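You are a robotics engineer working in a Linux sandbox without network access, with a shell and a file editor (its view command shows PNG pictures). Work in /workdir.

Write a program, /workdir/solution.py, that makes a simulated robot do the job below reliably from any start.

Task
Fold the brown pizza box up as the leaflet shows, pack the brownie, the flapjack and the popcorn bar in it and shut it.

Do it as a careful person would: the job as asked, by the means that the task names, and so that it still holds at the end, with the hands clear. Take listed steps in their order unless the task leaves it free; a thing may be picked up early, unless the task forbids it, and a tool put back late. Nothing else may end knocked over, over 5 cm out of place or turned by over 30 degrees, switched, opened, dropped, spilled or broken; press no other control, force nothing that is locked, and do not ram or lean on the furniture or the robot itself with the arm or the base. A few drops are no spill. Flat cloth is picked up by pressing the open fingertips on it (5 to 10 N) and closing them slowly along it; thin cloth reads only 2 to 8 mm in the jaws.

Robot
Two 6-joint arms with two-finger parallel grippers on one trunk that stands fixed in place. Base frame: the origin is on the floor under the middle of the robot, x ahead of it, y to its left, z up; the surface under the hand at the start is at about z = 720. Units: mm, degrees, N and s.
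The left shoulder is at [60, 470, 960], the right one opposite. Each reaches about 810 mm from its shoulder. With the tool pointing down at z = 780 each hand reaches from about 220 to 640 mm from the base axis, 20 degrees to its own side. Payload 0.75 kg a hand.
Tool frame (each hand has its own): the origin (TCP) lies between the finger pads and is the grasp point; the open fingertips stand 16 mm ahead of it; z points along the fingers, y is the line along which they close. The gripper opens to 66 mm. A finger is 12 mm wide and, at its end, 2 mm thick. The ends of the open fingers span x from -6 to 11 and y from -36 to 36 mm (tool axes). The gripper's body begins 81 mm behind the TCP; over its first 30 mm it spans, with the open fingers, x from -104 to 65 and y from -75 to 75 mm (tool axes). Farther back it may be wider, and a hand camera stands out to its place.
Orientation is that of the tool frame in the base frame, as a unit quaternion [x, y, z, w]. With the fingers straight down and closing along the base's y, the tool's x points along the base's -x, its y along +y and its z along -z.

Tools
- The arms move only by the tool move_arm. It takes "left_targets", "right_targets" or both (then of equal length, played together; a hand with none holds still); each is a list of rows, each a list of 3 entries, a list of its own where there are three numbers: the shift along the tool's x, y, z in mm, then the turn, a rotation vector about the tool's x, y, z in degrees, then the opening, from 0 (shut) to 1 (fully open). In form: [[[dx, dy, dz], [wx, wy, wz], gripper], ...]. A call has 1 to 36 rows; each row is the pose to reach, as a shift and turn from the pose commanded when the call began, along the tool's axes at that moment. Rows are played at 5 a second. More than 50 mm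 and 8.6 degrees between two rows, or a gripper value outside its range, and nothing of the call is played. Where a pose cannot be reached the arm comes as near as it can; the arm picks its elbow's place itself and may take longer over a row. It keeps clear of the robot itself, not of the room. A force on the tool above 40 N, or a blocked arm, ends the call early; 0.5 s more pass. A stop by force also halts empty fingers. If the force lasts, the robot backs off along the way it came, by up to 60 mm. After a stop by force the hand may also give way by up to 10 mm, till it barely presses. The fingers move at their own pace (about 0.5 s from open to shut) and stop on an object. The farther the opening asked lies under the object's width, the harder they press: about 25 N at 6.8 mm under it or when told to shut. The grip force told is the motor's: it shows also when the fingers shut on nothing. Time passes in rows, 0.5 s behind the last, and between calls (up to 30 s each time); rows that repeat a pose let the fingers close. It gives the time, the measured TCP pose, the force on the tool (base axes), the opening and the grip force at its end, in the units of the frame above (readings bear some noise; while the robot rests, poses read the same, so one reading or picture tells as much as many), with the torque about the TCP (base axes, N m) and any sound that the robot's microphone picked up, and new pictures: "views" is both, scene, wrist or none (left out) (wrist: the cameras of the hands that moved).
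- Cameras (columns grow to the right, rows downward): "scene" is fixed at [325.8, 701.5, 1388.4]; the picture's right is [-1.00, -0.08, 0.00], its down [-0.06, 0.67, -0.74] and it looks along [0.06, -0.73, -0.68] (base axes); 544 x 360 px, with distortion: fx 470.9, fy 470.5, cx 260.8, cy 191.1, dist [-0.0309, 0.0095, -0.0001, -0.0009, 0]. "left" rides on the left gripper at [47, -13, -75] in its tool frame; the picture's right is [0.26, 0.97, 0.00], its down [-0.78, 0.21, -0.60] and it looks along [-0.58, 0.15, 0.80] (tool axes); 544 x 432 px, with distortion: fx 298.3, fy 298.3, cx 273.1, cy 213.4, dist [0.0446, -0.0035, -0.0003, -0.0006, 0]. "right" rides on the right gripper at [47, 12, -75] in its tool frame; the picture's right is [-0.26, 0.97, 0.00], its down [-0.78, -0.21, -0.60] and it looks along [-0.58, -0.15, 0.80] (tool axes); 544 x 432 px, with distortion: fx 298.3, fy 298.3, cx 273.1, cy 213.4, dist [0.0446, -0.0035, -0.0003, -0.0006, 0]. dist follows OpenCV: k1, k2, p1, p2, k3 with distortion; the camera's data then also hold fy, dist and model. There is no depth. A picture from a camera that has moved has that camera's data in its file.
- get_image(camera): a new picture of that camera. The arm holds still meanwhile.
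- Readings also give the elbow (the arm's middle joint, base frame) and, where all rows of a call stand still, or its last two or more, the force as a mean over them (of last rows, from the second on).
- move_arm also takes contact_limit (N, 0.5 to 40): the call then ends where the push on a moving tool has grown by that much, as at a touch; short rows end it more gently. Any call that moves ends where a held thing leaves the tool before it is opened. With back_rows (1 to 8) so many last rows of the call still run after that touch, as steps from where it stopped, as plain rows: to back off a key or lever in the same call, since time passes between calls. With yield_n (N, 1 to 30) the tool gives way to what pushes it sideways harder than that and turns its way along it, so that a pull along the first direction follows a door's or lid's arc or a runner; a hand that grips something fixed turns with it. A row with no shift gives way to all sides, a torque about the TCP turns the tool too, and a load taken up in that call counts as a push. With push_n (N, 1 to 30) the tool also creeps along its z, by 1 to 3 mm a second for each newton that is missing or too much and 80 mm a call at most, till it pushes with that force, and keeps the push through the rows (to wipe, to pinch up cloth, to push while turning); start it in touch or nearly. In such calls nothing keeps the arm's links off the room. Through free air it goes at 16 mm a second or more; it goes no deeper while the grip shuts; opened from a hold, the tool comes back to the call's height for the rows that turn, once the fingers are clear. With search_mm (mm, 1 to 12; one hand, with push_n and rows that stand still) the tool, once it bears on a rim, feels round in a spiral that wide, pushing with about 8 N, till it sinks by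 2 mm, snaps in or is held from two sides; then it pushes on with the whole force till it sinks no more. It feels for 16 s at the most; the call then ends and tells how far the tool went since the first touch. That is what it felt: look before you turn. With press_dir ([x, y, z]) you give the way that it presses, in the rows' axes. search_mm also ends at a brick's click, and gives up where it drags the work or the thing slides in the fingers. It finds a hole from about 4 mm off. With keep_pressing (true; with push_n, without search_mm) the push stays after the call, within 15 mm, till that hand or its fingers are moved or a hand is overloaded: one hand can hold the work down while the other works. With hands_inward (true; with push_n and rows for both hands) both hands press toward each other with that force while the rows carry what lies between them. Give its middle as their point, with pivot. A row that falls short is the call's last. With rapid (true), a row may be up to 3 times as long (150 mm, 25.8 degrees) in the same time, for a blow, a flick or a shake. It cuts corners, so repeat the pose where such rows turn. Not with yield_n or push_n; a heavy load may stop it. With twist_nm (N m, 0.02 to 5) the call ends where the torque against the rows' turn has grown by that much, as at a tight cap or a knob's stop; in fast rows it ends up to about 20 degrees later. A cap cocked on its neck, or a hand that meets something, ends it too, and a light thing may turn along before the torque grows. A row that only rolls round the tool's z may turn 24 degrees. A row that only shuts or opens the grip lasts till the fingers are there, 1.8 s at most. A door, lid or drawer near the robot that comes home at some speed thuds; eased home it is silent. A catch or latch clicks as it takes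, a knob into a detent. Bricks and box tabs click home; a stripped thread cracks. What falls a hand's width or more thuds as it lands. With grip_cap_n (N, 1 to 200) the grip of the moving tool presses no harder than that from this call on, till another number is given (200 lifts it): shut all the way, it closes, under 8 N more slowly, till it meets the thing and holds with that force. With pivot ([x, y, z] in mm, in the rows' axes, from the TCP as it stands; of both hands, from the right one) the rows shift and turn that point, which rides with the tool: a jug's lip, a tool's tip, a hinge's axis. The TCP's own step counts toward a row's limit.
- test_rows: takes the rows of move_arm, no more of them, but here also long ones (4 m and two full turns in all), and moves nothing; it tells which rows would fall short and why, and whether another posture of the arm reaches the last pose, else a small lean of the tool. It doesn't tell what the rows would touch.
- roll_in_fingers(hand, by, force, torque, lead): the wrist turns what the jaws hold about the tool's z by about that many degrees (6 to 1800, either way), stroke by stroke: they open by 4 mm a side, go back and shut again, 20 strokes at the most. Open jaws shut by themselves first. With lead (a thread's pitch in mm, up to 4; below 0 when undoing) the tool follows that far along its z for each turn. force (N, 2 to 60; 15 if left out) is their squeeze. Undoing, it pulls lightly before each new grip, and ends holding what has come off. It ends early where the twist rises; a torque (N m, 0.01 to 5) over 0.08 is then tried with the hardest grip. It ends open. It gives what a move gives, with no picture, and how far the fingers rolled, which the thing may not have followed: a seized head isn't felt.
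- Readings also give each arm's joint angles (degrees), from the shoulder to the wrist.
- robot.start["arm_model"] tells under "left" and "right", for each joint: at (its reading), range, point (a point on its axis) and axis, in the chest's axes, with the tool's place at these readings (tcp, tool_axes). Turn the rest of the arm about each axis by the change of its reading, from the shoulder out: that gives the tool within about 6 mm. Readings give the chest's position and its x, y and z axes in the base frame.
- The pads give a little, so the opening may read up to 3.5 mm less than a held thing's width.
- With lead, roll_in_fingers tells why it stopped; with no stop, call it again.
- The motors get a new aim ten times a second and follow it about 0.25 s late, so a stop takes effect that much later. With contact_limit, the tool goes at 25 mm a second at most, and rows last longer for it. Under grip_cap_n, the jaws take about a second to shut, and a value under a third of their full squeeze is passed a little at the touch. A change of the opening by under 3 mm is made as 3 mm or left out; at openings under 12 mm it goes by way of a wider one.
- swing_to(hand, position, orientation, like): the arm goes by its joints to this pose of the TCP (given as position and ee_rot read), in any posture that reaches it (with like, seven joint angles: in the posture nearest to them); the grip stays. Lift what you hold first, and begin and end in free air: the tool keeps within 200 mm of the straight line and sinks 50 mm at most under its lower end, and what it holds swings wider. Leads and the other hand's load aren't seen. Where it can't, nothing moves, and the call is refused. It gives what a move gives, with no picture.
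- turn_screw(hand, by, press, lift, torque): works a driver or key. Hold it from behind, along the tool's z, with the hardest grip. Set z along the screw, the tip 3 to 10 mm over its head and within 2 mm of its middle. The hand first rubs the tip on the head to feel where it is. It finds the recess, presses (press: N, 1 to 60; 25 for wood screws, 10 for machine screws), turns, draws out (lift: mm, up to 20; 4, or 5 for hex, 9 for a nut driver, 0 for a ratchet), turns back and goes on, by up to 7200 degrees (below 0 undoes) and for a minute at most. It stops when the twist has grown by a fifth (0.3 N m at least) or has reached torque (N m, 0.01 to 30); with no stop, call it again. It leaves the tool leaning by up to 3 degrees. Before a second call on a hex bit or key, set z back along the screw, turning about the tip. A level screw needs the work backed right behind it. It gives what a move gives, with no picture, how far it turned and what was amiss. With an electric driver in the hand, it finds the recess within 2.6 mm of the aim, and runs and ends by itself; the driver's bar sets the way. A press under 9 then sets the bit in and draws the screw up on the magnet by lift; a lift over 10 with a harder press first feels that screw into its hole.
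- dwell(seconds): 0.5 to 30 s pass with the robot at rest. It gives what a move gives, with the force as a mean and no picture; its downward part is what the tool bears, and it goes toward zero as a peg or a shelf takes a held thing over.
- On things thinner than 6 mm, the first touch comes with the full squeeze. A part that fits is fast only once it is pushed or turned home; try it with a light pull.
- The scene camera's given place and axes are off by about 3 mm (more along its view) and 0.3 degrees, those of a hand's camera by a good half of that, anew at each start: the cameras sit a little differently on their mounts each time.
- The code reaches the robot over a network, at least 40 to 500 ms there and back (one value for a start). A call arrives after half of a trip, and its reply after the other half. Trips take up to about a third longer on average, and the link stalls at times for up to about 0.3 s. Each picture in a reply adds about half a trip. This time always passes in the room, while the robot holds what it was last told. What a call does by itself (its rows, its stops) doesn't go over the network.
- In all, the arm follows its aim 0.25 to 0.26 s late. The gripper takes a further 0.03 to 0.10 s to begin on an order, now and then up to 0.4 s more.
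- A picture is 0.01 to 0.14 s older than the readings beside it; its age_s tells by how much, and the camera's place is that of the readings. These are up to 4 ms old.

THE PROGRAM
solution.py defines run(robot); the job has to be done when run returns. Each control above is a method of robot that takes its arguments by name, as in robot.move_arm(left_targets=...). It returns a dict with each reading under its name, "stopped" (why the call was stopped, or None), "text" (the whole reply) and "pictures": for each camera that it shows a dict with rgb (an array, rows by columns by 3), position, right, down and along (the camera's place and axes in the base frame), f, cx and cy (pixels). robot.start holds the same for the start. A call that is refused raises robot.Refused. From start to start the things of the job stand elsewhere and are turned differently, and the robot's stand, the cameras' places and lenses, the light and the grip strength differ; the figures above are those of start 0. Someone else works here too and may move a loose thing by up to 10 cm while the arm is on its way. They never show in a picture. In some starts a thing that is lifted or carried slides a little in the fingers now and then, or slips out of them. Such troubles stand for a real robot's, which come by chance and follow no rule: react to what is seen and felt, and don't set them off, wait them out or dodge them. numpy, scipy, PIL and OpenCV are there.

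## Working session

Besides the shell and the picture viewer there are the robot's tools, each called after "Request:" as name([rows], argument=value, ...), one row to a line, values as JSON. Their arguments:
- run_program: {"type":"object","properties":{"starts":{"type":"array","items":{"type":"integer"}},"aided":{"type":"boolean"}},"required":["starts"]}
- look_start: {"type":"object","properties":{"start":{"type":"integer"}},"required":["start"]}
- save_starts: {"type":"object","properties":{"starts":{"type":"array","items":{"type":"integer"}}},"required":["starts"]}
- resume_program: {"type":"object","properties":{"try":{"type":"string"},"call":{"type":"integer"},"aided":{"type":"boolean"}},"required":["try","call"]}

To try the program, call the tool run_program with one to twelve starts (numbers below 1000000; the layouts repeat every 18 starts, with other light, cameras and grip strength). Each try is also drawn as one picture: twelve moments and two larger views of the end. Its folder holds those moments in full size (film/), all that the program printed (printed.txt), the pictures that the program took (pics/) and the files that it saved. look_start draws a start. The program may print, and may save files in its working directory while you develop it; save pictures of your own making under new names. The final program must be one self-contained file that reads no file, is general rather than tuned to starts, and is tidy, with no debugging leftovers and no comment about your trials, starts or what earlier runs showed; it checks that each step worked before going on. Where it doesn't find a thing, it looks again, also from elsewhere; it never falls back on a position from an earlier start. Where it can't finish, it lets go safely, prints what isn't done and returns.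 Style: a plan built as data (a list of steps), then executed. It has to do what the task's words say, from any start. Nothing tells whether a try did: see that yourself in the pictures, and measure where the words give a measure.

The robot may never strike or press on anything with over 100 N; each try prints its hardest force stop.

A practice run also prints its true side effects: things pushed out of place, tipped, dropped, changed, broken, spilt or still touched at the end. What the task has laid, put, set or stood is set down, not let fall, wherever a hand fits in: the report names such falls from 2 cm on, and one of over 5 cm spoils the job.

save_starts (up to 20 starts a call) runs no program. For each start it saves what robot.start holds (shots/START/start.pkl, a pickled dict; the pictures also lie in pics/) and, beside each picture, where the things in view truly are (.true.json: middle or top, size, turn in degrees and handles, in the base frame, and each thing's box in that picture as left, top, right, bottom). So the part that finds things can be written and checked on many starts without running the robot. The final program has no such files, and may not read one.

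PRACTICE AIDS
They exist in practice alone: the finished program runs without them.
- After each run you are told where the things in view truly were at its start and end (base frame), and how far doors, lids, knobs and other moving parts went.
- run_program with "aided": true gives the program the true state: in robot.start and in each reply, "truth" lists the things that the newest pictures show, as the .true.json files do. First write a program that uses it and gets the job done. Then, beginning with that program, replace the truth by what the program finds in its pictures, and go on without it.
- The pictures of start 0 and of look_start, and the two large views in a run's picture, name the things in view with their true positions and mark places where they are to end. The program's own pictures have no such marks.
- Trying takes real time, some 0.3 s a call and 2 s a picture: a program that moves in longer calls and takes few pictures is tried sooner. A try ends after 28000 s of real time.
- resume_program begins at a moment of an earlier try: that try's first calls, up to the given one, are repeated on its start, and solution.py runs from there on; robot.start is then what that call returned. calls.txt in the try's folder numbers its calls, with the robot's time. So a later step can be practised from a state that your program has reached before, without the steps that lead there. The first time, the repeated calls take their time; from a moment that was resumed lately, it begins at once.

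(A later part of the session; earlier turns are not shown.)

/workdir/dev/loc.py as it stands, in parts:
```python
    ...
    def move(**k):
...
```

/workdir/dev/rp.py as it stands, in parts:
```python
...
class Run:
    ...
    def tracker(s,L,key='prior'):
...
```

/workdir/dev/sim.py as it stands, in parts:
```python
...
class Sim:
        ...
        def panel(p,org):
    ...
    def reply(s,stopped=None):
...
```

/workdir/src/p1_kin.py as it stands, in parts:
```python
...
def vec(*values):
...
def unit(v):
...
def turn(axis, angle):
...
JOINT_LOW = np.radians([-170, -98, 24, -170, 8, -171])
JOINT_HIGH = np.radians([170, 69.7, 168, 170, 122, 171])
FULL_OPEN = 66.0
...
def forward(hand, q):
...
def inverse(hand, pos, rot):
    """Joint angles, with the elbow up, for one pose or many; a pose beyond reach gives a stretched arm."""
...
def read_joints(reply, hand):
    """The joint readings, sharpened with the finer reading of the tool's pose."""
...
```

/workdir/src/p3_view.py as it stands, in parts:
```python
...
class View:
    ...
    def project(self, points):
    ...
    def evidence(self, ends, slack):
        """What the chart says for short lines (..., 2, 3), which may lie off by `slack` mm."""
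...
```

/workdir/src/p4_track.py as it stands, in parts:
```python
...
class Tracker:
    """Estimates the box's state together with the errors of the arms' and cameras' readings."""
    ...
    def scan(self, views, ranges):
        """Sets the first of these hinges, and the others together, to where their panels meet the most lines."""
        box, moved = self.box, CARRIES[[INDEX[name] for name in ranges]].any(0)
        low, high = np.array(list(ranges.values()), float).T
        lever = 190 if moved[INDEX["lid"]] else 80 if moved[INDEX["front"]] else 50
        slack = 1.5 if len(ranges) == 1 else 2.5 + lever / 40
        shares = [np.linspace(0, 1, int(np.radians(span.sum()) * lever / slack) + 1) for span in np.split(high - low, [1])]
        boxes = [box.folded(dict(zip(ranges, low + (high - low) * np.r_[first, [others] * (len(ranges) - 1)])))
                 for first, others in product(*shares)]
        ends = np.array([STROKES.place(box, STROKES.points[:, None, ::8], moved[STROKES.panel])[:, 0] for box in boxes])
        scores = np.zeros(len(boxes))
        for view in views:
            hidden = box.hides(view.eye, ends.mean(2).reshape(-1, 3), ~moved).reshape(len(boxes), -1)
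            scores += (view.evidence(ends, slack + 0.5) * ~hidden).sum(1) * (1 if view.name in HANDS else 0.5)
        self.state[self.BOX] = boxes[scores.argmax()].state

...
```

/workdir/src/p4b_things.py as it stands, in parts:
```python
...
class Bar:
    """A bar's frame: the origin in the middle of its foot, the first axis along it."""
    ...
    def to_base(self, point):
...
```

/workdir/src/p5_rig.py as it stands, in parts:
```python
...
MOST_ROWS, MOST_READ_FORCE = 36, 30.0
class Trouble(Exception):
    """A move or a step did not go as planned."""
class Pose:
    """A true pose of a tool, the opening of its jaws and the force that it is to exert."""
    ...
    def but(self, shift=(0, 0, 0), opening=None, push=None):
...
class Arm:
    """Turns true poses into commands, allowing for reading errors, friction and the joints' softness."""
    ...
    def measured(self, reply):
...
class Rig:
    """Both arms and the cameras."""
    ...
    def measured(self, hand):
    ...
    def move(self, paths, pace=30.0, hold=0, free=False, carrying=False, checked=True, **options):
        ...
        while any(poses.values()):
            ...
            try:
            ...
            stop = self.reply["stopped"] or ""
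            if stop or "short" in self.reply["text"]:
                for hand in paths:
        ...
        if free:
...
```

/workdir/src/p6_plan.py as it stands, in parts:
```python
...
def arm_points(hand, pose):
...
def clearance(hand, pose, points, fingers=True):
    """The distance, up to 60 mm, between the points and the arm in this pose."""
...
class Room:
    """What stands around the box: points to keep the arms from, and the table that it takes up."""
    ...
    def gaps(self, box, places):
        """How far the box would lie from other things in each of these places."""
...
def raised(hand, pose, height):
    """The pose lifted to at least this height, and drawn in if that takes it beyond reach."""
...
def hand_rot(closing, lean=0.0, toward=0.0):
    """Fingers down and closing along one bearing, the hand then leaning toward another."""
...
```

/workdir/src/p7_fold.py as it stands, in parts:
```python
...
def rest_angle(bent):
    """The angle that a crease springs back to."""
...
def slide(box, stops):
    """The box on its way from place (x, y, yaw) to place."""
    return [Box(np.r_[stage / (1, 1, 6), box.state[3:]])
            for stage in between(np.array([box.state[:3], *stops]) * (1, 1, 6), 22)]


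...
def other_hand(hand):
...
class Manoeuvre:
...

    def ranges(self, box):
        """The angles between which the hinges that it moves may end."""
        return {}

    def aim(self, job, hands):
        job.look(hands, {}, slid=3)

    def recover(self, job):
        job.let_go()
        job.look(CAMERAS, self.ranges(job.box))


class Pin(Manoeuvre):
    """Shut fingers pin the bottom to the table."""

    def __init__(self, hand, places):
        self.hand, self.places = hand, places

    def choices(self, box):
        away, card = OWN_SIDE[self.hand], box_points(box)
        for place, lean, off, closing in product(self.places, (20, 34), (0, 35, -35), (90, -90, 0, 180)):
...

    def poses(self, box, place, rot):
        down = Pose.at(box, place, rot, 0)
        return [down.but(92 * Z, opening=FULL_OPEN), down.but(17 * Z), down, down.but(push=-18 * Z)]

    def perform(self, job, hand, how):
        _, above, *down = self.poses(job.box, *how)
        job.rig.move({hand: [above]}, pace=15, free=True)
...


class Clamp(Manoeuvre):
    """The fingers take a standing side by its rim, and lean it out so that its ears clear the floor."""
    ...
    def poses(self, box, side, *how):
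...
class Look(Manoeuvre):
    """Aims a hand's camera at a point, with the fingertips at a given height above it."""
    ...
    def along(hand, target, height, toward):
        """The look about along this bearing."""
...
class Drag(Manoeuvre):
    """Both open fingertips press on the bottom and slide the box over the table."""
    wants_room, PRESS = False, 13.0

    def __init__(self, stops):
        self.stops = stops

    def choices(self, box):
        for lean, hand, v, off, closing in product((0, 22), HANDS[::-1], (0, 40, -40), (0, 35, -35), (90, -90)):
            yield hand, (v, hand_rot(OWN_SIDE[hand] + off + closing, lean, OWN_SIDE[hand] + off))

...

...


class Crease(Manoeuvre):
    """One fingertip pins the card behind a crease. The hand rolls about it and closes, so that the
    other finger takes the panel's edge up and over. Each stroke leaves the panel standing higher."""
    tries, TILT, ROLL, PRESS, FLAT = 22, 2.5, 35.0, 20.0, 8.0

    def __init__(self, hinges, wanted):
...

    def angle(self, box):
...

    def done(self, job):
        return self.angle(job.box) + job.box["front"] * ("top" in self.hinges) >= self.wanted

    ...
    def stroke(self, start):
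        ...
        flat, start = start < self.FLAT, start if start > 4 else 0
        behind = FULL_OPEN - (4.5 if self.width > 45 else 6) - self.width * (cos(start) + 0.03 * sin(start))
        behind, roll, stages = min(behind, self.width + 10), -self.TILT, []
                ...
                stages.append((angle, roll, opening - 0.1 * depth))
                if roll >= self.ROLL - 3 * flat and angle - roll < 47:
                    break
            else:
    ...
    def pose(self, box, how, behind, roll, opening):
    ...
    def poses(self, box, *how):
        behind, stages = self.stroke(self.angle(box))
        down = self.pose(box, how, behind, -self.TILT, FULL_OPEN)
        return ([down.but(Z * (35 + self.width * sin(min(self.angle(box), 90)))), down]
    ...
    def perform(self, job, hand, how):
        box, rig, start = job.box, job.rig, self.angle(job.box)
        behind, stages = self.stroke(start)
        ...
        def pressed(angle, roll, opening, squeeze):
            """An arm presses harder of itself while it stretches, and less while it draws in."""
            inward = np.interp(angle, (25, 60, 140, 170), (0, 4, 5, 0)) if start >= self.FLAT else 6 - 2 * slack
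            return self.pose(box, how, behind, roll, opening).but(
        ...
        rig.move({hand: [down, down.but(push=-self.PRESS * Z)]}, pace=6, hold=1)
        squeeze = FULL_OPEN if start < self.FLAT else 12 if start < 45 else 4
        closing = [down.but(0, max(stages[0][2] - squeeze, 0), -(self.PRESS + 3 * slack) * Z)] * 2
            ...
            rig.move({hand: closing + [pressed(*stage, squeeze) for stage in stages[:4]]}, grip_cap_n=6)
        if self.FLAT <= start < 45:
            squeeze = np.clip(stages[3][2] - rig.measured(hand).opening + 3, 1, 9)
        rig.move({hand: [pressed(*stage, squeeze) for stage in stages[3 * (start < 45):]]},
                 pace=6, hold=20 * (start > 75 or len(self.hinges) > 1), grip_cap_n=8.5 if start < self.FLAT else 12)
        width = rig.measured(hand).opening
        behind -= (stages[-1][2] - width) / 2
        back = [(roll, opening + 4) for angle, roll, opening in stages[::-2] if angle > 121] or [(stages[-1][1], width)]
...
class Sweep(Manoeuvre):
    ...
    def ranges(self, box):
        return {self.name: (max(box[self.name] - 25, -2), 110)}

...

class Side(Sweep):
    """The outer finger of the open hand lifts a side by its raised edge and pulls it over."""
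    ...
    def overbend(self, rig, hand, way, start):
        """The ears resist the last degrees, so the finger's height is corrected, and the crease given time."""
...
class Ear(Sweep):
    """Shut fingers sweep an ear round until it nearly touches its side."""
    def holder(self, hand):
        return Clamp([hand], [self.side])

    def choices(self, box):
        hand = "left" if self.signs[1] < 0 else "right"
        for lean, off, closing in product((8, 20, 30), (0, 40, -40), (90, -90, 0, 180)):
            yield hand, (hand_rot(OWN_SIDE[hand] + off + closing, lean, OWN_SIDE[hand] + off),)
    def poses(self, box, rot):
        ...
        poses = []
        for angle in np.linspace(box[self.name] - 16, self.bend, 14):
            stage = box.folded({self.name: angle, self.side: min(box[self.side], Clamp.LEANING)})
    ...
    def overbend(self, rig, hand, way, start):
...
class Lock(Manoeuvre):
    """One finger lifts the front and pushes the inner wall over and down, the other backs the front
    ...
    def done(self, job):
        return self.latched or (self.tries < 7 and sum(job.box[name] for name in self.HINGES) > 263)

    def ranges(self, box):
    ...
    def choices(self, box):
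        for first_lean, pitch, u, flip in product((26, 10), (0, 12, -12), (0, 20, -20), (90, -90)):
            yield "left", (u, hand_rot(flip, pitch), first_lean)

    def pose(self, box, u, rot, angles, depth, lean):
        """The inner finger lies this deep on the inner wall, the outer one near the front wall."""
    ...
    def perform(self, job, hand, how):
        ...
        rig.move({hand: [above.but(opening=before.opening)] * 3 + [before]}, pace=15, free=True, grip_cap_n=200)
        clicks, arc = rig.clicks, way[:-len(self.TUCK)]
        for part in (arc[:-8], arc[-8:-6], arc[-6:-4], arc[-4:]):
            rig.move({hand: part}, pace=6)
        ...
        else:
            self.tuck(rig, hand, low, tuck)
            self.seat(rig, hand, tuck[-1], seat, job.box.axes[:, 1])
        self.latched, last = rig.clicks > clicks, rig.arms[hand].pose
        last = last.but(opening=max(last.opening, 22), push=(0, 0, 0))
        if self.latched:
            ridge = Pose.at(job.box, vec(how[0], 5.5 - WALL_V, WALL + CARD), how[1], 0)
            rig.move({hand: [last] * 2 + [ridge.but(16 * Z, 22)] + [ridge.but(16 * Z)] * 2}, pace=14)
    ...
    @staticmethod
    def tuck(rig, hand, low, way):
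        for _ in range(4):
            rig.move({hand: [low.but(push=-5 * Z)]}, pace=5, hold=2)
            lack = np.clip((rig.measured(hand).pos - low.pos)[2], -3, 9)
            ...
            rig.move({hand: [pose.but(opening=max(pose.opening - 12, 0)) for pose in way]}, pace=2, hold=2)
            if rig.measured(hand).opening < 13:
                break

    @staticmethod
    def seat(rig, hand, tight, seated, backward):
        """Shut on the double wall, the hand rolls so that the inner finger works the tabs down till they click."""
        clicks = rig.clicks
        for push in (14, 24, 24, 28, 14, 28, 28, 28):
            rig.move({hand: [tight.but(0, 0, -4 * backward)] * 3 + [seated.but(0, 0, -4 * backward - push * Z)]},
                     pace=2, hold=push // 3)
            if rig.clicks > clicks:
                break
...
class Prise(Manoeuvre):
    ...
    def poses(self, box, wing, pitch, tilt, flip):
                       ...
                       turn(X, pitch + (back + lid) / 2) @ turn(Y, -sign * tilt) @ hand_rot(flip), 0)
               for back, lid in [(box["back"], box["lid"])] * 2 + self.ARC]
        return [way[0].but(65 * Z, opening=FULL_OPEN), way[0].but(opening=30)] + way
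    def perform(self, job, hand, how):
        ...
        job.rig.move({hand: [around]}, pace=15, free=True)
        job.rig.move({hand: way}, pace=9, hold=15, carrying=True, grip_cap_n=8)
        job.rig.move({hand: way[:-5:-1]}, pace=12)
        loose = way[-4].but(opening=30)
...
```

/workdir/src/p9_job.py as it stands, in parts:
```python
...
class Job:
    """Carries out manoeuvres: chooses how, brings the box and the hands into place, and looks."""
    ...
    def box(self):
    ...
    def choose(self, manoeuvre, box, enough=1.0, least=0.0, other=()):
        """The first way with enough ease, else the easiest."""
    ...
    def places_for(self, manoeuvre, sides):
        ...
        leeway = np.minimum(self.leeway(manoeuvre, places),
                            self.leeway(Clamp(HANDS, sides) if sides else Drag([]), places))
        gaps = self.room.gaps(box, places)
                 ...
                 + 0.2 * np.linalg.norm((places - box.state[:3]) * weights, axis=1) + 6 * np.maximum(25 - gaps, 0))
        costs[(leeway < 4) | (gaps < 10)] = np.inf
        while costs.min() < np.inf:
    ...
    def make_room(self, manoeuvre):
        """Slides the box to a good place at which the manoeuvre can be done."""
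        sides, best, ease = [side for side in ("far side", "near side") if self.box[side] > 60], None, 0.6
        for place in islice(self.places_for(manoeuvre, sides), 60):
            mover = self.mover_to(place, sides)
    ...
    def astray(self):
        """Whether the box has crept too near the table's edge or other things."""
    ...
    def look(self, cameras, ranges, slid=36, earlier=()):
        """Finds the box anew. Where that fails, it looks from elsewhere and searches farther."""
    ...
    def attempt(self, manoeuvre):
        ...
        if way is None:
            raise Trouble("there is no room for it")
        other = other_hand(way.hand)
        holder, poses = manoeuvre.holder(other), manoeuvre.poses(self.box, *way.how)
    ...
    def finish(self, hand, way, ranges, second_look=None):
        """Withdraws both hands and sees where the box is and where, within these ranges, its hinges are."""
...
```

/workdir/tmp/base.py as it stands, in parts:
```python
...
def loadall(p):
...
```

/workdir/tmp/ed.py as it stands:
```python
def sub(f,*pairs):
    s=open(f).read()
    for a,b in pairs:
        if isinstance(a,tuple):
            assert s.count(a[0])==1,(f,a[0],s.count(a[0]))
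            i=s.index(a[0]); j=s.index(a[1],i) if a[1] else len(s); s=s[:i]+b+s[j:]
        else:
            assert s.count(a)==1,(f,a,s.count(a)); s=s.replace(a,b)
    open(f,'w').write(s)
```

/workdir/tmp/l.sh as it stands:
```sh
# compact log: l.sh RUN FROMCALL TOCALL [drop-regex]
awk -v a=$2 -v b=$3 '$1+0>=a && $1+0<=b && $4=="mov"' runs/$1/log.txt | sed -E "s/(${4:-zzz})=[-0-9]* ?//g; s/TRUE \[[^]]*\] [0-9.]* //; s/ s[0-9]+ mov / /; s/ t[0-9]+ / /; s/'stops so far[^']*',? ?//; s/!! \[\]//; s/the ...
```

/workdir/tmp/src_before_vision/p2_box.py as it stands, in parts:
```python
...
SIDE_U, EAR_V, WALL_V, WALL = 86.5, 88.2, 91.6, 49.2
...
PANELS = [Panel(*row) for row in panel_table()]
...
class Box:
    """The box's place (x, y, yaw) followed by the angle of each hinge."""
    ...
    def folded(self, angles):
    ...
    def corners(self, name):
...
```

```bash
cd /workdir; grep -n "Lock" runs/027_start5/out.txt runs/027_start1/out.txt runs/027_start13/out.txt runs/027_start2/out.txt | cut -c1-150; n=$(grep Lock runs/027_start5/out.txt | head -1 | cut -d' ' -f1); bash tmp/l.sh 027_start5 $((n+3)) $((n+16)) "FBE|NBE|NW|FW|flap|back|lid"; grep -A0 "EST" runs/027_start5/log.txt | grep top | sed -n 5,8p | cut -c1-200; n=$(grep Lock runs/027_start1/out.txt | tail -1 | cut -d' ' -f1); bash tmp/l.sh 027_start1 $((n+3)) $((n+16)) "FBE|NBE|NW|FW|flap|back|lid"
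```

```text
runs/027_start5/out.txt:41:286 Lock 
runs/027_start5/out.txt:42:293 Lock top=57/69 inner=51/38 NS=80/76 FBE=89
runs/027_start5/out.txt:43:329 Lock NS=76/72 FBE=86
runs/027_start5/out.txt:44:364 Lock FBE=82
runs/027_start5/out.txt:45:399 Lock front=30/0 top=75/107 inner=56/65 NS=65 FFE=89/92 FBE=78
runs/027_start5/out.txt:46:434 Lock front=17/0 top=93/105 inner=86/65 NS=61
runs/027_start5/out.txt:48:484 Lock front=-1 top=58/69 inner=53/40 NS=63/71
runs/027_start5/out.txt:49:519 Lock NS=71 FBE=74
runs/027_start1/out.txt:30:221 Lock 
runs/027_start1/out.txt:31:228 Lock front=89 top=89/82 inner=89/97 FFE=95/90
runs/027_start13/out.txt:47:377 Lock 
runs/027_start13/out.txt:49:384 Lock front=89 top=89/79 inner=90/100 NS=88 NFE=85/90 FFE=98/90
runs/027_start2/out.txt:24:191 Lock front=90 top=89/84 inner=89/95 NFE=90 FFE=96/90
289 r5: e[2.1 0.8 -1.3] F[3 1 4] g36.0/0.1 
290 r22: e[-2.3 -1.8 0.9] F[3 7 3] g2.2/26.6 
291 r8: e[-1.3 -0.4 0.9] F[-1 0 -5] g65.9/0.0 
294 r36: e[-0 0.9 0.5] F[1 1 2] g65.9/0.1 
295 r13: e[-2.2 1.1 0.4] F[-1 1 3] g65.9/0.0 
296 l18: e[1.3 0.4 -3.8] F[2 -6 3] g65.9/0.0 
299 r6: e[-2.4 -1.4 1.9] F[4 2 4] g0.0/20.1 
300 z[3 3] r7: e[-1.9 -2.3 2.5] F[6 5 26] g0.0/19.8 
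301 z[0.5 0.5] l8: e[0 1.2 -1.2] F[2 -4 3] g0.0/21.6 
302 l34: e[-3.4 -4.4 -4.4] F[3 -10 5] g48.6/0.4 
      54 EST [ 388.4 -201.7  171.9] top=12 NS=88 NFE=86 NBE=96 FS=93 FFE=88 FBE=92 sup 0.90/143 1.0s
      55 EST [ 389.8 -202.3  171.8] top=13 NS=88 NFE=86 NBE=96 FS=93 FFE=88 FBE=92 sup 0.91/42 0.0s
      56 EST [ 276.2 -109.5  194.8] top=13 NS=88 NFE=86 NBE=96 FS=93 FFE=88 FBE=92 sup 0.93/41 0.7s
      57 EST [ 274.8 -108.9  194.8] top=13 NS=87 NFE=86 NBE=97 FS=93 FFE=89 FBE=91 sup 0.94/69 0.1s
233 r6: e[-0.8 -1.8 -0.2] F[3 3 5] g0.0/26.0 
234 z[3.3 3.3] r7: e[-0.4 -1.6 2.8] F[6 9 26] g0.0/26.3 
235 z[-0 -0] l8: e[0.9 -0 -1.2] F[6 -4 4] g0.0/22.2 
236 l34: e[-1.3 -0.4 -2.1] F[6 -6 4] g50.4/0.0 
237 l4: e[-1 0.1 0 ] F[8 -8 6] g53.4/0.3 
238 l6: e[-0.9 -0.2 0.5] F[7 -9 7] g43.6/1.4 
239 l8: e[-0.5 0.2 0.9] F[-7 7 1] g33.4/3.4 !! ['stopped in row 8 (left hand): the held thing left the tool; the commanded pose is now the measured one']
240 l5: e[-4.1 0.8 7.9] F[10 -12 3] g29.6/2.8 
241 l12: e[-4.1 0.7 4.7] F[2 -2 5] g29.2/2.2 
242 l10: e[-3.3 6.6 11 ] F[-8 9 -5] g9.0/33.1 
243 l12: e[-4.9 -2.4 11.4] F[8 -8 14] g9.0/32.7 !! ['heard: click, click']
244 l11: e[-1.7 3.1 8.4] F[-8 9 -4] g0.0/23.9 
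```

```bash
cd /workdir; cp -r src tmp/src027; cat > tmp/p1.py <<'E'
exec(open('tmp/ed.py').read())
sub('src/p7_fold.py',
('''    def aim(self, job, hands):
        job.look(hands, {}, slid=3)

    def recover''','''    def aim(self, job, hands):
        job.look(hands, {}, slid=3)

    def settle_for_less(self):
        """Where there is no room, tight ways will have to do, and those that have failed before."""
        self.failed, self.least_ease = (), self.least_ease * (1 if self.failed else 0.5)

    def recover'''),
('''    wants_room, PRESS = False, 13.0

    def __init__(self, stops):
        self.stops = stops

    def choices(self, box):
        for lean, hand, v, off, closing in product((0, 22), HANDS[::-1], (0, 40, -40), (0, 35, -35), (90, -90)):
''','''    wants_room, PRESS, HANDS, PLACES = False, 13.0, HANDS[::-1], (0, 40, -40)

    def __init__(self, stops=()):
        self.stops = stops

    def choices(self, box):
        for lean, hand, v, off, closing in product((0, 22), self.HANDS, self.PLACES, (0, 35, -35), (90, -90)):
'''),
('''class Crease(Manoeuvre):''','''class Swivel(Drag):
    """One hand turns a blank that lies much askew, about the place at which the other pins it."""
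    HANDS, PLACES = ["left"], (-160, -120)

    def holder(self, hand):
        return Pin(hand, [(0, 0)])

    def done(self, job):
        self.stops = [vec(*job.box.origin[:2], np.clip(job.box.yaw, 170, 206))]
        return (abs(self.stops[0][2] - job.box.yaw) < 8 or self.tries < 6
                or job.room.gaps(job.box, self.stops)[0] < min(job.room.gaps(job.box, [job.box.state[:3]])[0] - 3, 8))


class Crease(Manoeuvre):'''),
('''    tries, TILT, ROLL, PRESS, FLAT = 22, 2.5, 35.0, 20.0, 8.0
''','''    tries, caught, TILT, ROLL, PRESS = 28, False, 2.5, 35.0, 20.0
'''),
(('''    def done(self, job):
        return self.angle(job.box) +''','''        behind = FULL_OPEN'''),'''    def start(self, box):
        """The panel counts as flat until the jaws have been felt to take its edge up."""
        return self.angle(box) * (self.angle(box) > (13 if self.caught else 28))

    def done(self, job):
        return self.angle(job.box) + job.box["front"] * ("top" in self.hinges) >= self.wanted

    def ranges(self, box):
        start, name = self.start(box), self.hinges[0]
        if start:
            return {name: (box[name] - 10, max(start, rest_angle(self.stroke(start)[1][-1][0])) + 20)}
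        return {name: (18 if self.caught and self.width < 45 else -2, max(box[name] + 15, 32))}

    def stroke(self, start):
        """How far behind the crease the pin stands, and the panel's angle, the roll and the opening in turn."""
'''),
('self.ROLL - 3 * flat and','self.ROLL - 3 * (start == 0) and'),
('''        behind, stages = self.stroke(self.angle(box))
''','''        behind, stages = self.stroke(self.start(box))
'''),
('job.box, job.rig, self.angle(job.box)','job.box, job.rig, self.start(job.box)'),
('if start >= self.FLAT else 6 - 2 * slack','if start else 6 - 2 * slack'),
('FULL_OPEN if start < self.FLAT else','FULL_OPEN if start == 0 else'),
('if self.FLAT <= start < 45','if 0 < start < 45'),
('''grip_cap_n=8.5 if start < self.FLAT else 12)
        width = rig.measured(hand).opening
''','''grip_cap_n=12 if start else 8.5)
        width = rig.measured(hand).opening
        self.caught = start > 0 or (width > 35 and rig.reply[hand + "_gripper_force"] > 2)
'''),
(('''    def perform(self, job, hand, how):
        start = job.box[self.name]''','''class Side'''),'''    def second_look(self, box, hand):
        return None

    def perform(self, job, hand, how):
        start = job.box[self.name]
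        above, *way = self.poses(job.box, *how)
        job.rig.move({hand: [above.but(opening=way[0].opening)] * 2 + way[:1]}, pace=15, free=True)
        self.overbend(job.rig, hand, way, start)
        back = [pose.but(push=(0, 0, 0)) for pose in way[:-9:-1]]
        up = raised(hand, back[-1], 90)
        job.finish(hand, back + [up, raised(hand, up.but(opening=FULL_OPEN), 130)], self.ranges(job.box),
                   self.second_look(job.box, hand))
        self.wanted -= start > self.wanted - 8


'''),
('''    def choices(self, box):
        for tilt, hand, lean, v, closing''','''    def ranges(self, box):
        return {**super().ranges(box), **{panel.name: (-48, 4) for panel in PANELS if panel.parent == self.name}}

    def second_look(self, box, hand):
        return Look.along(hand, box.to_base((SIDE_U * self.signs[0], 0, 25)), 125, box.yaw + 90 - 90 * self.signs[0])

    def choices(self, box):
        for tilt, hand, lean, v, closing'''),
('''        return Clamp([hand], [self.side])
''','''        return Clamp([hand], [self.side])

    def aim(self, job, hands):
        job.look(hands, {self.name: (-48, 20)} if job.box[self.name] < 15 else {}, slid=3)
'''),
('''        return {self.name: (max(box[self.name] - 25, -2), 110)}''','''        return {self.name: (max(box[self.name] - 25, min(box[self.name], 0) - 2), 110)}'''),
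('''        return self.latched or (self.tries < 7 and sum(job.box[name] for name in self.HINGES) > 263)
''','''        self.latched = job.rig.clicks > 0
        return self.latched
'''),
('''        for first_lean, pitch, u, flip in product((26, 10), (0, 12, -12), (0, 20, -20), (90, -90)):
            yield "left", (u, hand_rot(flip, pitch), first_lean)
''','''        for pitch, u, flip in product((0, 12, -12), (0, 20, -20), (90, -90)):
            yield "left", (u, hand_rot(flip, pitch), np.interp(self.least_ease, (0.1, 0.5), (10, 26)))
'''),
('''        clicks, arc = rig.clicks, way[:-len(self.TUCK)]
''','''        arc = way[:-len(self.TUCK)]
'''),
('''            self.tuck(rig, hand, low, tuck)
            self.seat(rig, hand, tuck[-1], seat, job.box.axes[:, 1])
        self.latched, last = rig.clicks > clicks, rig.arms[hand].pose
        last = last.but(opening=max(last.opening, 22), push=(0, 0, 0))
        if self.latched:
''','''            if self.tuck(rig, hand, low, tuck):
                self.seat(rig, hand, tuck[-1], seat, job.box.axes[:, 1])
        last = rig.arms[hand].pose.but(opening=max(rig.arms[hand].pose.opening, 22), push=(0, 0, 0))
        if self.done(job):
'''),
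('''    def tuck(rig, hand, low, way):
''','''    def tuck(rig, hand, low, way):
        """Closes the jaws on the double wall; tells whether they have it."""
'''),
('''            if rig.measured(hand).opening < 13:
                break
''','''            if rig.measured(hand).opening < 13:
                break
        return rig.measured(hand).opening > 4.5
'''),
('''        clicks = rig.clicks
        for push''','''        for push'''),
('if rig.clicks > clicks:','if rig.clicks:'),
('''        job.rig.move({hand: way}, pace=9, hold=15, carrying=True, grip_cap_n=8)
''','''        job.rig.move({hand: way[:1]}, hold=8, grip_cap_n=8)
        job.rig.move({hand: way}, pace=9, hold=15, carrying=True)
'''),
('[(box["back"], box["lid"])] * 2 + self.ARC','[(box["back"], box["lid"])] + self.ARC'),
)
sub('src/p5_rig.py',
('''            if stop or "short" in self.reply["text"]:''','''            if stop or re.search(rf"out of reach.*\\b{min(max(map(len, poses.values())), MOST_ROWS)} \\(", self.reply["text"]):'''))
sub('src/p9_job.py',
('''            raise Trouble("there is no room for it")
''','''            manoeuvre.settle_for_less()
            return
'''),
('(leeway < 4)','(leeway < 8 * manoeuvre.least_ease)'),
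('Drag([])','Drag()'),
('''        sides, best, ease = [side for side in ("far side", "near side") if self.box[side] > 60], None, 0.6
''','''        sides = [side for side in ("far side", "near side") if self.box[side] > 60]
        best, ease = None, 1.2 * manoeuvre.least_ease
'''),
('''    return [
        ("fold the far side up"''','''    return [
        ("lay the blank straight", [Swivel()]),
        ("fold the far side up"'''))
sub('src/p4_track.py',
('''        scores = np.zeros(len(boxes))
        for view in views:
            hidden''','''        scores = -0.004 * np.array([abs(other.state - box.state).sum() for other in boxes])
        for view in views:
            hidden'''))
E
python3 tmp/p1.py; grep -h "out of reach" runs/*/log.txt | sed 's/.*out of reach/oor/' | cut -c1-150 | sed 's/[0-9.]* mm and.*//' | sort | uniq -c | sort -rn | head -8; sed -n 1,60p dev/loc.py | cut -c1-260
```

```text
     14 oor, approached as far as the arm can: row 1 (row 1: the arm can't take that pose from this posture; short by 
      1 oor, approached as far as the arm can: row 9 (row 9: the arm is stretched; short by 
      1 oor, approached as far as the arm can: row 7 (row 7: the arm would meet the robot's body; short by 
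      1 oor, approached as far as the arm can: row 14 (row 14: the arm would meet the robot's body; short by 
      1 oor, approached as far as the arm can: row 1 (row 1: the arm would meet the robot's body; short by 
# local run: loc.py STARTS [from [to]] [-v] [-p]   (states are cached per step in /tmp/st)
import sys; ARG=sys.argv[1:]
exec(open('/workdir/dev/sim.py').read())
V='-v' in ARG; PIC='-p' in ARG; ARG=[a for a in ARG if a[0]!='-']; os.makedirs('/tmp/st',exist_ok=True); np.set_printoptions(precision=0)
ABB=lambda n:''.join(w[0] for w in n.split()).upper() if ' ' in n else n
def ANG(b,ref=None): return ' '.join(f"{ABB(p.name)}={b[p.name]:.0f}" for p in PANELS[1:] if abs(b[p.name]-(ref[p.name] if ref else 0))>1.5)
exec(open('/workdir/dev/oracle.py').read())
def one(st):
    PLAN=build_plan(); s=Sim(st); out=[]; ims=[]; a,b=int(ARG[1]) if len(ARG)>1 else 0,int(ARG[2]) if len(ARG)>2 else len(PLAN); s.last_y=box_points(s.box())[:,1].min()-10
    if a: s.load(pickle.load(open(f'/tmp/st/{st}_{a}','rb')))
    job=Job(s); job.sim=s; oracle_survey(job); mv=s.move_arm; ref=[s.box()]
    def move(**k):
        r=mv(**k)
        if V: print(f"   t{r['time']:.0f}",*[f"{h[0]}{len(k[h+'_targets'])} e{(job.rig.arms[h].measured(r).pos-job.rig.arms[h].pose.pos)@job.box.axes} F{r[h+'_wrist_force']@job.box.axes} g{r[h+'_grip_width']:.0f}/{r[h+'_gripper_force']:.0f}" for h in HANDS if 
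        if PIC: ims.append(s.draw(*eval(os.environ.get('EYE','()'))))
        return r
    def each(i,T):
        if (ANG(s.box(),ref[0]) or "ALL" in os.environ) and i%int(os.environ['EACH'])==0:
            print(f'      [{len(ims)}]',i,ANG(s.box(),ref[0]),*[f"F{s.force(h)@job.box.axes} g{s.d.qpos[8*HANDS.index(h)+6]*2000:.0f}" for h in T],s.box().state[:3])
            if PIC: ims.append(s.draw(*eval(os.environ.get('EYE','()'))))
    if 'EACH' in os.environ: s.each=each
    if 'TRIES' in os.environ:
        for _,m in PLAN: m[-1].tries=int(os.environ['TRIES'])
    s.move_arm=move; att=job.attempt
    def attempt(m):
        ref[0]=s.box(); s.hits={}; s.peak[:]=0; n=len(out)
        try: return att(m)
        except Trouble as e: out.append(f'!{e}'); raise (KeyError() if 'no room' in str(e) or sum(o[0]=='!' for o in out[-3:])==3 else e)
        finally:
            bad=[f'{k[0]}/{k[1]}:{f:.0f}' for k,f in s.hits.items() if f>.3 and not(('finger' in k[0] and k[1][:4] not in('left','righ')) or k[0]=='table' and 'finger' in k[1])]; s.hits={}
            if len(out)==n: out.append((f'drag{s.box().state[:3]}' if isinstance(m,Drag) else ANG(s.box(),ref[0]) or (f'P{s.box().to_box(s.bars()[BARN.index(m.name)][0])}' if isinstance(m,Pack) else '-'))+(' HIT'+str(bad) if bad else ''))
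            if V: print(out[-1])
    job.attempt=attempt; t0=time.time(); ok=True
    for i in range(a,b):
        try: job.carry_out(PLAN[i][1])
        except (Trouble,KeyError) as e: ok=False
        if not ok: out.append(f'FAILED {i}'); break
        pickle.dump(s.save(),open(f'/tmp/st/{st}_{i+1}','wb'))
    if PIC: mont(eval('ims['+os.environ.get('SEL','-12:')+']'),'/workdir/tmp/a.png',4,1,list(map(str,range(20))))
    return f"{st}: {s.v['t']:.0f}s ({time.time()-t0:.0f}) "+', '.join(out)
if 1:
    import multiprocessing as mp; sts=eval(ARG[0]); sts=[sts] if isinstance(sts,int) else list(sts); one.__module__='__main__'
    for r in (mp.Pool(2).imap(one,sts) if len(sts)>1 else map(one,sts)): print(r,flush=True)
```

```bash
cd /workdir; cat > tmp/q1.py <<'E'
exec(open('/workdir/dev/rp.py').read())
np.set_printoptions(precision=1)
print(np.degrees(JOINT_LOW),np.degrees(JOINT_HIGH))
for d in sorted(glob.glob('runs/027*')):
    R=Run(d.split('/')[-1])
    for n,r in R.log.items():
        if 'out of reach' in r.get('text',''):
            p=R.log[n-1]; h='right'; w=p['want'][h]
            print(R.name[9:],n,'dt %.1f'%(r['time']-p['time']),'read',np.degrees(read_joints(p,h)),'cmd',np.degrees(inverse(h,*w[0])),'after',np.degrees(read_joints(r,h)),p['stopped'], p[h+'_grip_width'])
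E
python3 tmp/q1.py | cut -c1-250; bash tmp/l.sh 027_start0 341 345 "[A-Za-z]+"
```

```text
[-170.  -98.   24. -170.    8. -171.] [170.   69.7 168.  170.  122.  171. ]
0 344 dt 2.4 read [ 25.9  42.2  90.6   1.4  47.  -67.5] cmd [ 26.2  42.4  92.1   1.2  46.8 -67.1] after [ 25.9  42.1  90.6   1.4  47.4 -67.5] None 58.5
0 368 dt 1.3 read [ 24.   39.4  96.5   1.1  43.6 -67.4] cmd [ 24.4  39.7  98.    1.   43.4 -66.9] after [ 24.   39.4  96.5   1.2  43.8 -67.4] None 59.7
0 381 dt 1.3 read [ 26.1  39.4  96.5   1.4  43.7 -64. ] cmd [ 26.6  39.7  97.9   1.2  43.8 -63.9] after [ 26.1  39.4  96.5   1.4  43.8 -64. ] None 60.0
13 359 dt 1.6 read [59.  58.1 57.4  1.5 64.2 55.2] cmd [58.7 58.6 58.7  1.8 64.2 55. ] after [59.  58.1 57.4  1.6 64.2 55.2] None 61.4
341 r2: e[0.6 -0.7 -0.6] F[6 3 3] g65.4/0.0 
342 z[-0 2.8] r9: e[-1.4 -0.5 0 ] F[7 3 17] g64.8/0.2 
343 z[1.8 2.4] r7: e[-2.1 0.4 -0.4] F[-12 -5 12] g58.5/6.8 
344 z[2.6 3.5] r22: e[-21.5 1 -10.2] F[2 1 0] g55.8/0.0 !! ["right hand out of reach, approached as far as the arm can: row 1 (row 1: the arm can't take that pose from th
345 l5: e[-4.2 0.9 4.7] F[-7 7 -1] g65.7/0.1 Traceback (most recent call last):
  File "/workdir/tmp/q1.py", line 8, in <module>
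    p=R.log[n-1]; h='right'; w=p['want'][h]
                               ~~~~~~~~~^^^
KeyError: 'right'
```

```bash
cd /workdir; ls runs/027_start0 | grep -v jpg; sed -n '343,345p' runs/027_start0/calls.txt | cut -c1-400; cat > tmp/q1.py <<'E'
exec(open('/workdir/dev/rp.py').read())
np.set_printoptions(precision=1)
for d in sorted(glob.glob('runs/027*')):
    R=Run(d.split('/')[-1])
    for n,r in R.log.items():
        if 'out of reach' in r.get('text',''):
            p=R.log[n-1]; h=list(r['want'])[0]; o=other_hand(h)
            P=lambda hh:Pose(*forward(hh,read_joints(r,hh)),66)
            print(R.name[9:],n,h,'dt %.1f'%(r['time']-p['time']),re.search('and (.*) deg',r['text'])[1],p[h+'_grip_width'],r[h+'_grip_width'],P(h).pos,P(o).pos,'clear %.0f'%clearance(h,P(h),arm_points(o,P(o))))
print(R.name); R=Run('027_start0'); print(R.log[344]['text'])
E
python3 tmp/q1.py | cut -c1-250
```

```text
calls.txt
film
film.png
log.pkl
log.txt
looks.pkl
out.txt
pics
printed.txt
solution.py
states.pkl
343 889.7 s move_arm
344 892.1 s move_arm
345 893.7 s move_arm
0 344 right dt 2.4 out of reach, approached as far as the arm can: row 1 (row 1: the arm can't take that pose from this posture; short by 0.0 mm and 3.0 58.5 55.8 [ 477.2 -263.5  739.4] [365.9  41.1 867.4] clear 60
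0 368 right dt 1.3 out of reach, approached as far as the arm can: row 1 (row 1: the arm can't take that pose from this posture; short by 0.0 mm and 3.0 59.7 57.0 [ 466.8 -286.2  739.1] [362.3  39.  870.8] clear 60
0 381 right dt 1.3 out of reach, approached as far as the arm can: row 1 (row 1: the arm can't take that pose from this posture; short by 0.0 mm and 3.0 60.0 57.6 [ 459.4 -270.4  739.2] [362.9  38.3 870.7] clear 60
13 359 right dt 1.6 out of reach, approached as far as the arm can: row 1 (row 1: the arm can't take that pose from this posture; short by 0.0 mm and 4.0 61.4 57.0 [342.8  11.  739.1] [310.7 300.5 964.8] clear 60Traceback (most recent call last):
  File "/workdir/tmp/q1.py", line 9, in <module>
    print(R.name[9:],n,h,'dt %.1f'%(r['time']-p['time']),re.search('and (.*) deg',r['text'])[1],p[h+'_grip_width'],r[h+'_grip_width'],P(h).pos,P(o).pos,'clear %.0f'%clearance(h,P(h),arm_points(o,P(o))))
                                              ~^^^^^^^^
KeyError: 'time'
```

```bash
cd /workdir; cp tmp/src027/p5_rig.py src/p5_rig.py; python3 - <<'E'
exec(open('tmp/ed.py').read())
sub('src/p7_fold.py',('stages[3 * (start < 45):]','stages[4 * (start < 45):]'))
E
cat > dev/st.py <<'E'
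# planning from a logged state, no robot
exec(open('/workdir/dev/rp.py').read())
np.set_printoptions(precision=0)
def job_at(d):
    job=Job.__new__(Job); rig=job.rig=Rig.__new__(Rig); job.release={}; rig.clicks=0; rig.bars=job.bars={k:Bar(*b,[]) for k,b in d['bars'].items()}
    tr=rig.tracker=Tracker(d['track'][2]); tr.state,tr.spread=d['track'][0].copy(),d['track'][1].copy(); job.room=Room.__new__(Room); vars(job.room).update(d['room']); rig.arms={}
    for h in HANDS:
        a=rig.arms[h]=Arm.__new__(Arm); a.hand,a.tracker=h,tr; a.droop,a.sense,a.command,a.joints,a.most_force,p=d['arms'][h]; a.pose=Pose(**p)
    def att(m): tr.state[:3]=m.stops[-1]
    job.attempt=att; return job
def states(name): return loadall(f'/workdir/runs/{name}/states.pkl')
def plan_for(job,m):
    o=[]; t=time.time()
    for _ in range(3):
        m.done(job); w=job.choose(m,job.box)
        if m.wants_room and (w is None or job.astray()) and job.make_room(m): o.append(f'to{job.box.state[:3]}'); w=job.choose(m,job.box)
        if w: o.append(f'{w.hand[0]}{w.number}:{w.ease:.2f}'); break
        o.append('none'); m.settle_for_less()
    return ' '.join(o)+f' {time.time()-t:.0f}s'
E
cat > tmp/q2.py <<'E'
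exec(open('/workdir/dev/st.py').read())
import multiprocessing as mp
def one(d):
    n=d.split('/')[-1]; S=states(n); o=n[9:]
    j=job_at(S[0]); m=Swivel()
    if not m.done(j): o+=' SW '+plan_for(j,m)
    for tag,m in(('s5',Ear("near front ear",81,160)),('s6',Lock())):
        L=[s for s in S if s['tag']==tag]
        if L and (tag=='s6' or '17' in n):
            j=job_at(L[0])
            if tag=='s6': j.rig.tracker.state[:Box.SIZE]=j.box.folded({'top':13,'near front ear':90}).state
            o+=f' | {tag} {j.box.state[:3]} '+plan_for(j,m)
    return o
for r in mp.Pool(2).imap(one,sorted(glob.glob('runs/027*'))): print(r)
E
OMP_NUM_THREADS=1 python3 tmp/q2.py
```

```text
0 | s6 [369. -70. 185.] l1:1.06 0s
1 | s6 [ 387. -109.  179.] to[308. -90. 170.] l3:0.92 5s
13 | s6 [ 383. -132.  169.] to[ 335. -110.  182.] l3:0.91 6s
14 | s6 [ 391. -147.  180.] to[318. -70. 200.] l17:1.04 3s
15 | s6 [ 381. -111.  187.] to[338. -70. 200.] l13:1.01 3s
16 | s6 [414. -74. 193.] to[405. -30. 200.] l13:1.01 1s
17 | s5 [ 332. -150.  207.] none to[ 395. -230.  158.] l28:0.63 23s | s6 [ 331. -150.  207.] none none to[ 335. -110.  212.] l17:0.51 4s
2 | s6 [386.  29. 170.] l1:1.06 0s
5 | s6 [ 398. -170.  171.] to[ 273. -110.  194.] l17:0.68 7s
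6 | s6 [380. -48. 189.] l1:1.06 0s
7 SW l0:1.72 0s
9 | s6 [405. -58. 184.] to[371. -90. 164.] l7:1.02 2s
```

```bash
cd /workdir; export OMP_NUM_THREADS=1; sed -i "s/+' '+str(t.support(vs).*tolist()))$/)/" tmp/e1.py; python3 tmp/e1.py | sed 's/027_start//' | paste - - | cut -c1-170; mkdir -p /tmp/st_old; cp /tmp/st/* /tmp/st_old/; timeout 500 python3 dev/loc.py 7,8 0 4 2>&1 | tail -5 | cut -c1-900
```

```text
0 14 1.6s FS 69: 87->87 FFE 0: 0->2 FBE 0: 0->2	0 22 1.5s NS 93: 93->92 NFE -37: 0->-34 NBE -37: -36->-37
1 12 1.5s FS 94: 94->94 FFE -39: 0->-1 FBE -39: 0->-20	1 18 1.5s NS 87: 87->87 NFE -13: 0->-12 NBE -13: 0->-12
13 12 1.6s FS 86: 87->87 FFE -10: 0->-12 FBE -10: 0->-10	13 18 1.5s NS 92: 91->91 NFE -32: 0->-32 NBE -32: 0->-0
14 12 1.5s FS 86: 88->86 FFE -9: 0->-5 FBE -9: 0->-8	14 18 1.5s NS 90: 90->90 NFE -24: 0->-21 NBE -24: 0->-25
15 12 1.6s FS 87: 89->89 FFE -12: 0->-15 FBE -12: 0->-13	15 18 1.6s NS 90: 90->89 NFE -25: 0->-28 NBE -25: 0->-25
16 12 1.6s FS 82: 82->87 FFE -1: 0->4 FBE -1: 0->-1	16 14 1.4s FS 94: 95->95 FFE -37: 0->4 FBE -37: -0->3
16 18 1.6s NS 90: 90->89 NFE -26: 0->-26 NBE -26: 0->-26	17 14 1.6s FS 85: 87->87 FFE -8: 0->-9 FBE -8: 0->-6
17 24 1.5s NS 93: 93->92 NFE -36: 0->-10 NBE -36: 0->-37	2 10 1.5s FS 93: 93->93 FFE -37: 0->-39 FBE -37: 0->-38
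2 22 1.6s NS 88: 89->89 NFE -18: -21->-21 NBE -18: -0->-13	5 18 1.6s FS 92: 97->93 FFE -33: 0->-36 FBE -33: 0->-33
5 28 1.7s NS 87: 90->89 NFE -13: 0->-34 NBE -13: 0->-8	6 12 1.9s FS 82: 82->81 FFE -1: 0->0 FBE -1: -0->-1
6 14 1.4s FS 94: 96->96 FFE -40: 0->4 FBE -40: -0->-41	6 20 1.6s NS 48: 49->49 NFE 0: 0->-1 NBE 0: 0->2
6 24 1.7s NS 90: 90->90 NFE -26: 0->-25 NBE -26: -26->-26	
9 10 1.7s FS 90: 91->91 FFE -24: 0->-24 FBE -24: 0->3	9 26 1.7s NS 87: 95->95 NFE -12: 0->2 NBE -12: 0->-18
7: 244s (28) drag[295.  11. 147.], FS=18, FS=90, -, NS=13, NS=89 FS=83, FS=88, FS=91 FBE=104
8: 340s (30) drag[ 325. -139.  155.], drag[ 323. -138.  155.], drag[ 323. -141.  155.], drag[ 323. -143.  155.], FS=18, FS=91, -, NS=17 FS=89, NS=91 FS=82, FS=89, NS=88 FS=92 FBE=104
```

```bash
cd /workdir; export OMP_NUM_THREADS=1; python3 - <<'E'
exec(open('tmp/ed.py').read())
sub('src/p7_fold.py',('''
    def aim(self, job, hands):
        job.look(hands, {self.name: (-48, 20)} if job.box[self.name] < 15 else {}, slid=3)
''',''),
('np.linspace(box[self.name] - 16, self.bend, 14)','np.linspace(box[self.name] - 16 if box[self.name] > 15 else -52, self.bend, 16)'),
('min(box[self.name], 0) - 2), 110)}','min(box[self.name], 0) - 2), 110)}'))
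E
cp src/p4_track.py tmp/p4_keep.py; python3 - <<'E'
exec(open('tmp/ed.py').read())
sub('src/p4_track.py',('''            scores += (view.evidence(ends, slack + 0.5) * ~hidden)''','''            pivot, end = view.project(box.corners(next(iter(ranges)))[[0, -1]])
            hidden |= abs((view.project(ends.mean(2)) - pivot) @ (unit(end - pivot)[::-1] * (1, -1))) < 5
            scores += (view.evidence(ends, slack + 0.5) * ~hidden)'''))
E
python3 tmp/e1.py | sed 's/027_start//' | awk '{split($6,a,"->"); t=$5+0; if ((a[2]-t)^2>5||(a[1]-t)^2>5) print}' | cut -c1-170; python3 tmp/q2.py | grep "^17"; timeout 500 python3 dev/loc.py 8 0 1 -v 2>&1 | head -16 | cut -c1-200
```

```text
0 14 1.5s FS 69: 87->70 FFE 0: 0->-1 FBE 0: 0->-0
16 12 1.6s FS 82: 82->87 FFE -1: 0->-6 FBE -1: 0->-4
16 14 1.4s FS 94: 95->97 FFE -37: 0->2 FBE -37: -0->1
5 18 1.5s FS 92: 97->93 FFE -33: 0->-32 FBE -33: 0->-33
5 28 1.5s NS 87: 90->86 NFE -13: 0->-36 NBE -13: 0->-13
9 26 1.4s NS 87: 95->86 NFE -12: 0->-8 NBE -12: 0->-13
17 | s5 [ 332. -150.  207.] none to[ 395. -230.  158.] l28:0.63 25s | s6 [ 331. -150.  207.] none none to[ 335. -110.  212.] l17:0.51 4s
   t4 r17 e[1. 0. 1.] F[-1. -6. -5.] g66/0 [ 327. -141.  154.]   
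   t9 l20 e[-0. -1. -1.] F[ 5. -3.  4.] g66/0 [ 327. -141.  154.]   
   t11 r6 e[ 0.  2. -2.] F[1. 6. 7.] g0/17 [ 327. -141.  154.]   
   t13 r7 e[-1. -1.  1.] F[ 1.  9. 27.] g0/17 [ 327. -141.  154.]   
   t15 l6 e[ 1.  1. -1.] F[-2.  1.  3.] g66/0 [ 327. -141.  154.]   
   t17 l7 e[2. 0. 0.] F[ 7. -3. 20.] g66/2 [ 327. -140.  154.]   
   t19 l6 e[-10. -15.   1.] F[-14.  -1.   6.] g65/5 [ 325. -139.  155.]   
   t23 l15 e[-1.  1.  2.] F[ 1. -1. -4.] g66/0 [ 325. -139.  155.]   
   t26 r9 e[-3. -1.  2.] F[-0.  1. -4.] g66/0 [ 325. -139.  155.]   
drag[ 325. -139.  155.]
   t27 r3 e[ 1. -1.  1.] F[-0.  1. -4.] g66/0 [ 325. -139.  155.]   
   t29 l6 e[-0. -1. -1.] F[ 6. -3.  4.] g66/0 [ 325. -139.  155.]   
   t31 r6 e[ 3.  2. -2.] F[-0. -1.  4.] g0/17 [ 325. -139.  155.]   
   t33 r7 e[ 2. -0.  1.] F[ 2. 10. 30.] g0/17 [ 325. -139.  155.]   
   t35 l6 e[-1. -2. -0.] F[-1.  0.  3.] g66/0 [ 325. -139.  155.]   
   t38 l7 e[ 1. -1.  0.] F[ 7. -4. 20.] g66/1 [ 325. -139.  155.]   
```

```bash
cd /workdir; export OMP_NUM_THREADS=1; python3 - <<'E'
exec(open('tmp/ed.py').read())
sub('src/p7_fold.py',('''    def __init__(self, hand, places):
        self.hand, self.places = hand, places
''','''    def __init__(self, hand, places, press=18):
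        self.hand, self.places, self.press = hand, places, press
'''),('down.but(push=-18 * Z)','down.but(push=-self.press * Z)'),
('''    HANDS, PLACES = ["left"], (-160, -120)''','''    PRESS, HANDS, PLACES = 20.0, ["left"], (-170, -120)'''),
('Pin(hand, [(0, 0)])','Pin(hand, [(0, 0)], 7)'))
E
timeout 500 python3 dev/loc.py 8,7,3 0 1 2>&1 | cut -c1-200; grep -n "last_y\|Room" dev/oracle.py | cut -c1-300
```

```text
8: 94s (19) drag[ 324. -138.  155.], drag[ 322. -136.  157.], drag[ 320. -137.  158.], drag[ 320. -138.  158.]
7: 0s (0) 
3: 92s (21) drag[ 331. -103.  159.], drag[ 332. -102.  160.], drag[ 332. -101.  161.], drag[334. -99. 162.]
18:    job.room=Room([fill(leaf,15),fill(tray,12)],s.flat)
30:        print(hand,[x for x in how if np.ndim(x)==0],f'lee {a.leeway(P):.0f} q{d.min(0).argmin()+1}@{d.min(1).argmin()}/{len(P)} solid {min(clearance(hand,p,solid) for p in some(P)):.0f} card {min(clearance(hand,p,card,False) for p in some(P)):.0f} table {min((BODY_POINTS@p.rot[2]).min()+p.pos[2]
```

```bash
cd /workdir; export OMP_NUM_THREADS=1; timeout 500 python3 dev/loc.py 8 0 1 -v 2>&1 | sed -n 3,8p | cut -c1-200; grep -n "friction" dev/sim.py | cut -c1-260 | head; cat > tmp/q3.py <<'E'
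exec(open('/workdir/dev/st.py').read())
j=job_at(states('027_start7')[0]); b=j.box
print(b.state[:3],[ (y,j.room.gaps(b,[vec(*b.origin[:2],y)])[0].round()) for y in (148,155,160,165,170)])
E
python3 tmp/q3.py; grep -h "Drag" -B0 runs/027_start7/out.txt | head -2; bash tmp/l.sh 027_start7 24 34 "[A-Za-z]+"
```

```text
   t11 r6 e[ 0.  2. -2.] F[1. 6. 7.] g0/17 [ 327. -141.  154.]   
   t13 r5 e[-1. -1.  1.] F[ 1.  9. 17.] g0/17 [ 327. -141.  154.]   
   t15 l6 e[ 1.  1. -1.] F[-2.  1.  3.] g66/0 [ 327. -141.  154.]   
   t17 l9 e[2. 0. 0.] F[ 7. -3. 27.] g66/1 [ 327. -140.  154.]   
   t19 l6 e[-13. -17.   1.] F[-18.  -2.  12.] g64/7 [ 325. -138.  155.]   
   t24 l17 e[-1.  1.  2.] F[ 1. -1. -4.] g66/0 [ 325. -138.  155.]   
19:            bx=lambda nm,u0,u1,v0,v1:f'<geom name="{nm}" type="box" pos="{S(vec((u0+u1)/2,(v0+v1)/2,1.5)-own)}" size="{S([(u1-u0)/2,(v1-v0)/2,1.5])}" mass="1e-4" friction=".6"/>'; more=''
22:            head=f'pos="{S(own-org)}"><joint name="{n}" axis="{S(p.axis,1)}" range="{-.8 if "ear" in n else -.035} 3.05" armature="4e-5" damping="0.004" frictionloss="{6e-5*np.linalg.norm(c[0]-c[-1])}" solimpfriction=".999 .9999 .001"/>' if p.parent else f'
23:            return f'<body name="{n}" {head}<geom name="{n}" {geom} mass="{area*5e-7}" friction=".6"/>'+more+''.join(panel(q,own) for q in PANELS if q.parent==n)+'</body>'
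28:            J=lambda i,ax:f'<joint name="{h}{i}" axis="{S(ax,1)}" armature="{[.1,.4,.4,.05,.05,.02][i]}" damping="{[7,22,18,4,4,.8][i]}" frictionloss="{fr[i]}" solimpfriction=".999 .9999 .001" solreffriction=".004 1"/>'
31:            hand+=''.join(f'<body pos="{S(HAND_LENGTH*Z)}" gravcomp="1"><joint name="{h}f{sg}" type="slide" axis="0 {sg} 0" range="0 .033" armature=".25" damping="60" frictionloss=".4"/><geom name="{h} finger{sg}" type="mesh" mesh="f{sg}" mass=".05" priorit
37:<default><geom friction="{mu}" solref=".004 1" solimp=".99 .999 .001"/></default><asset>{asset}</asset><worldbody><geom name="table" priority="1" type="plane" pos="0 0 .72" size="2 2 1"/>
[306.  31. 148.] [(148, np.float64(7.0)), (155, np.float64(2.0)), (160, np.float64(4.0)), (165, np.float64(1.0)), (170, np.float64(4.0))]
36 Drag [298. -22. 147.] 
--
26 survey mov l3: e[-0.9 -0.8 -0.5] F[9 -3 -1] g66.1/0.1 r3: e[-0.3 0.7 1.9] F[-1 0 -4] T-0.05 g66.1/0.0 
27 survey mov l8: e[1.4 1.8 1.8] F[-2 1 -5] g66.1/0.0 
31 survey mov l12: e[0.5 -0.8 -2 ] F[-0 0 3] g66.1/0.1 
33 survey mov l26: e[0.1 0.7 -0.9] F[10 -2 0] g66.1/0.0 
```

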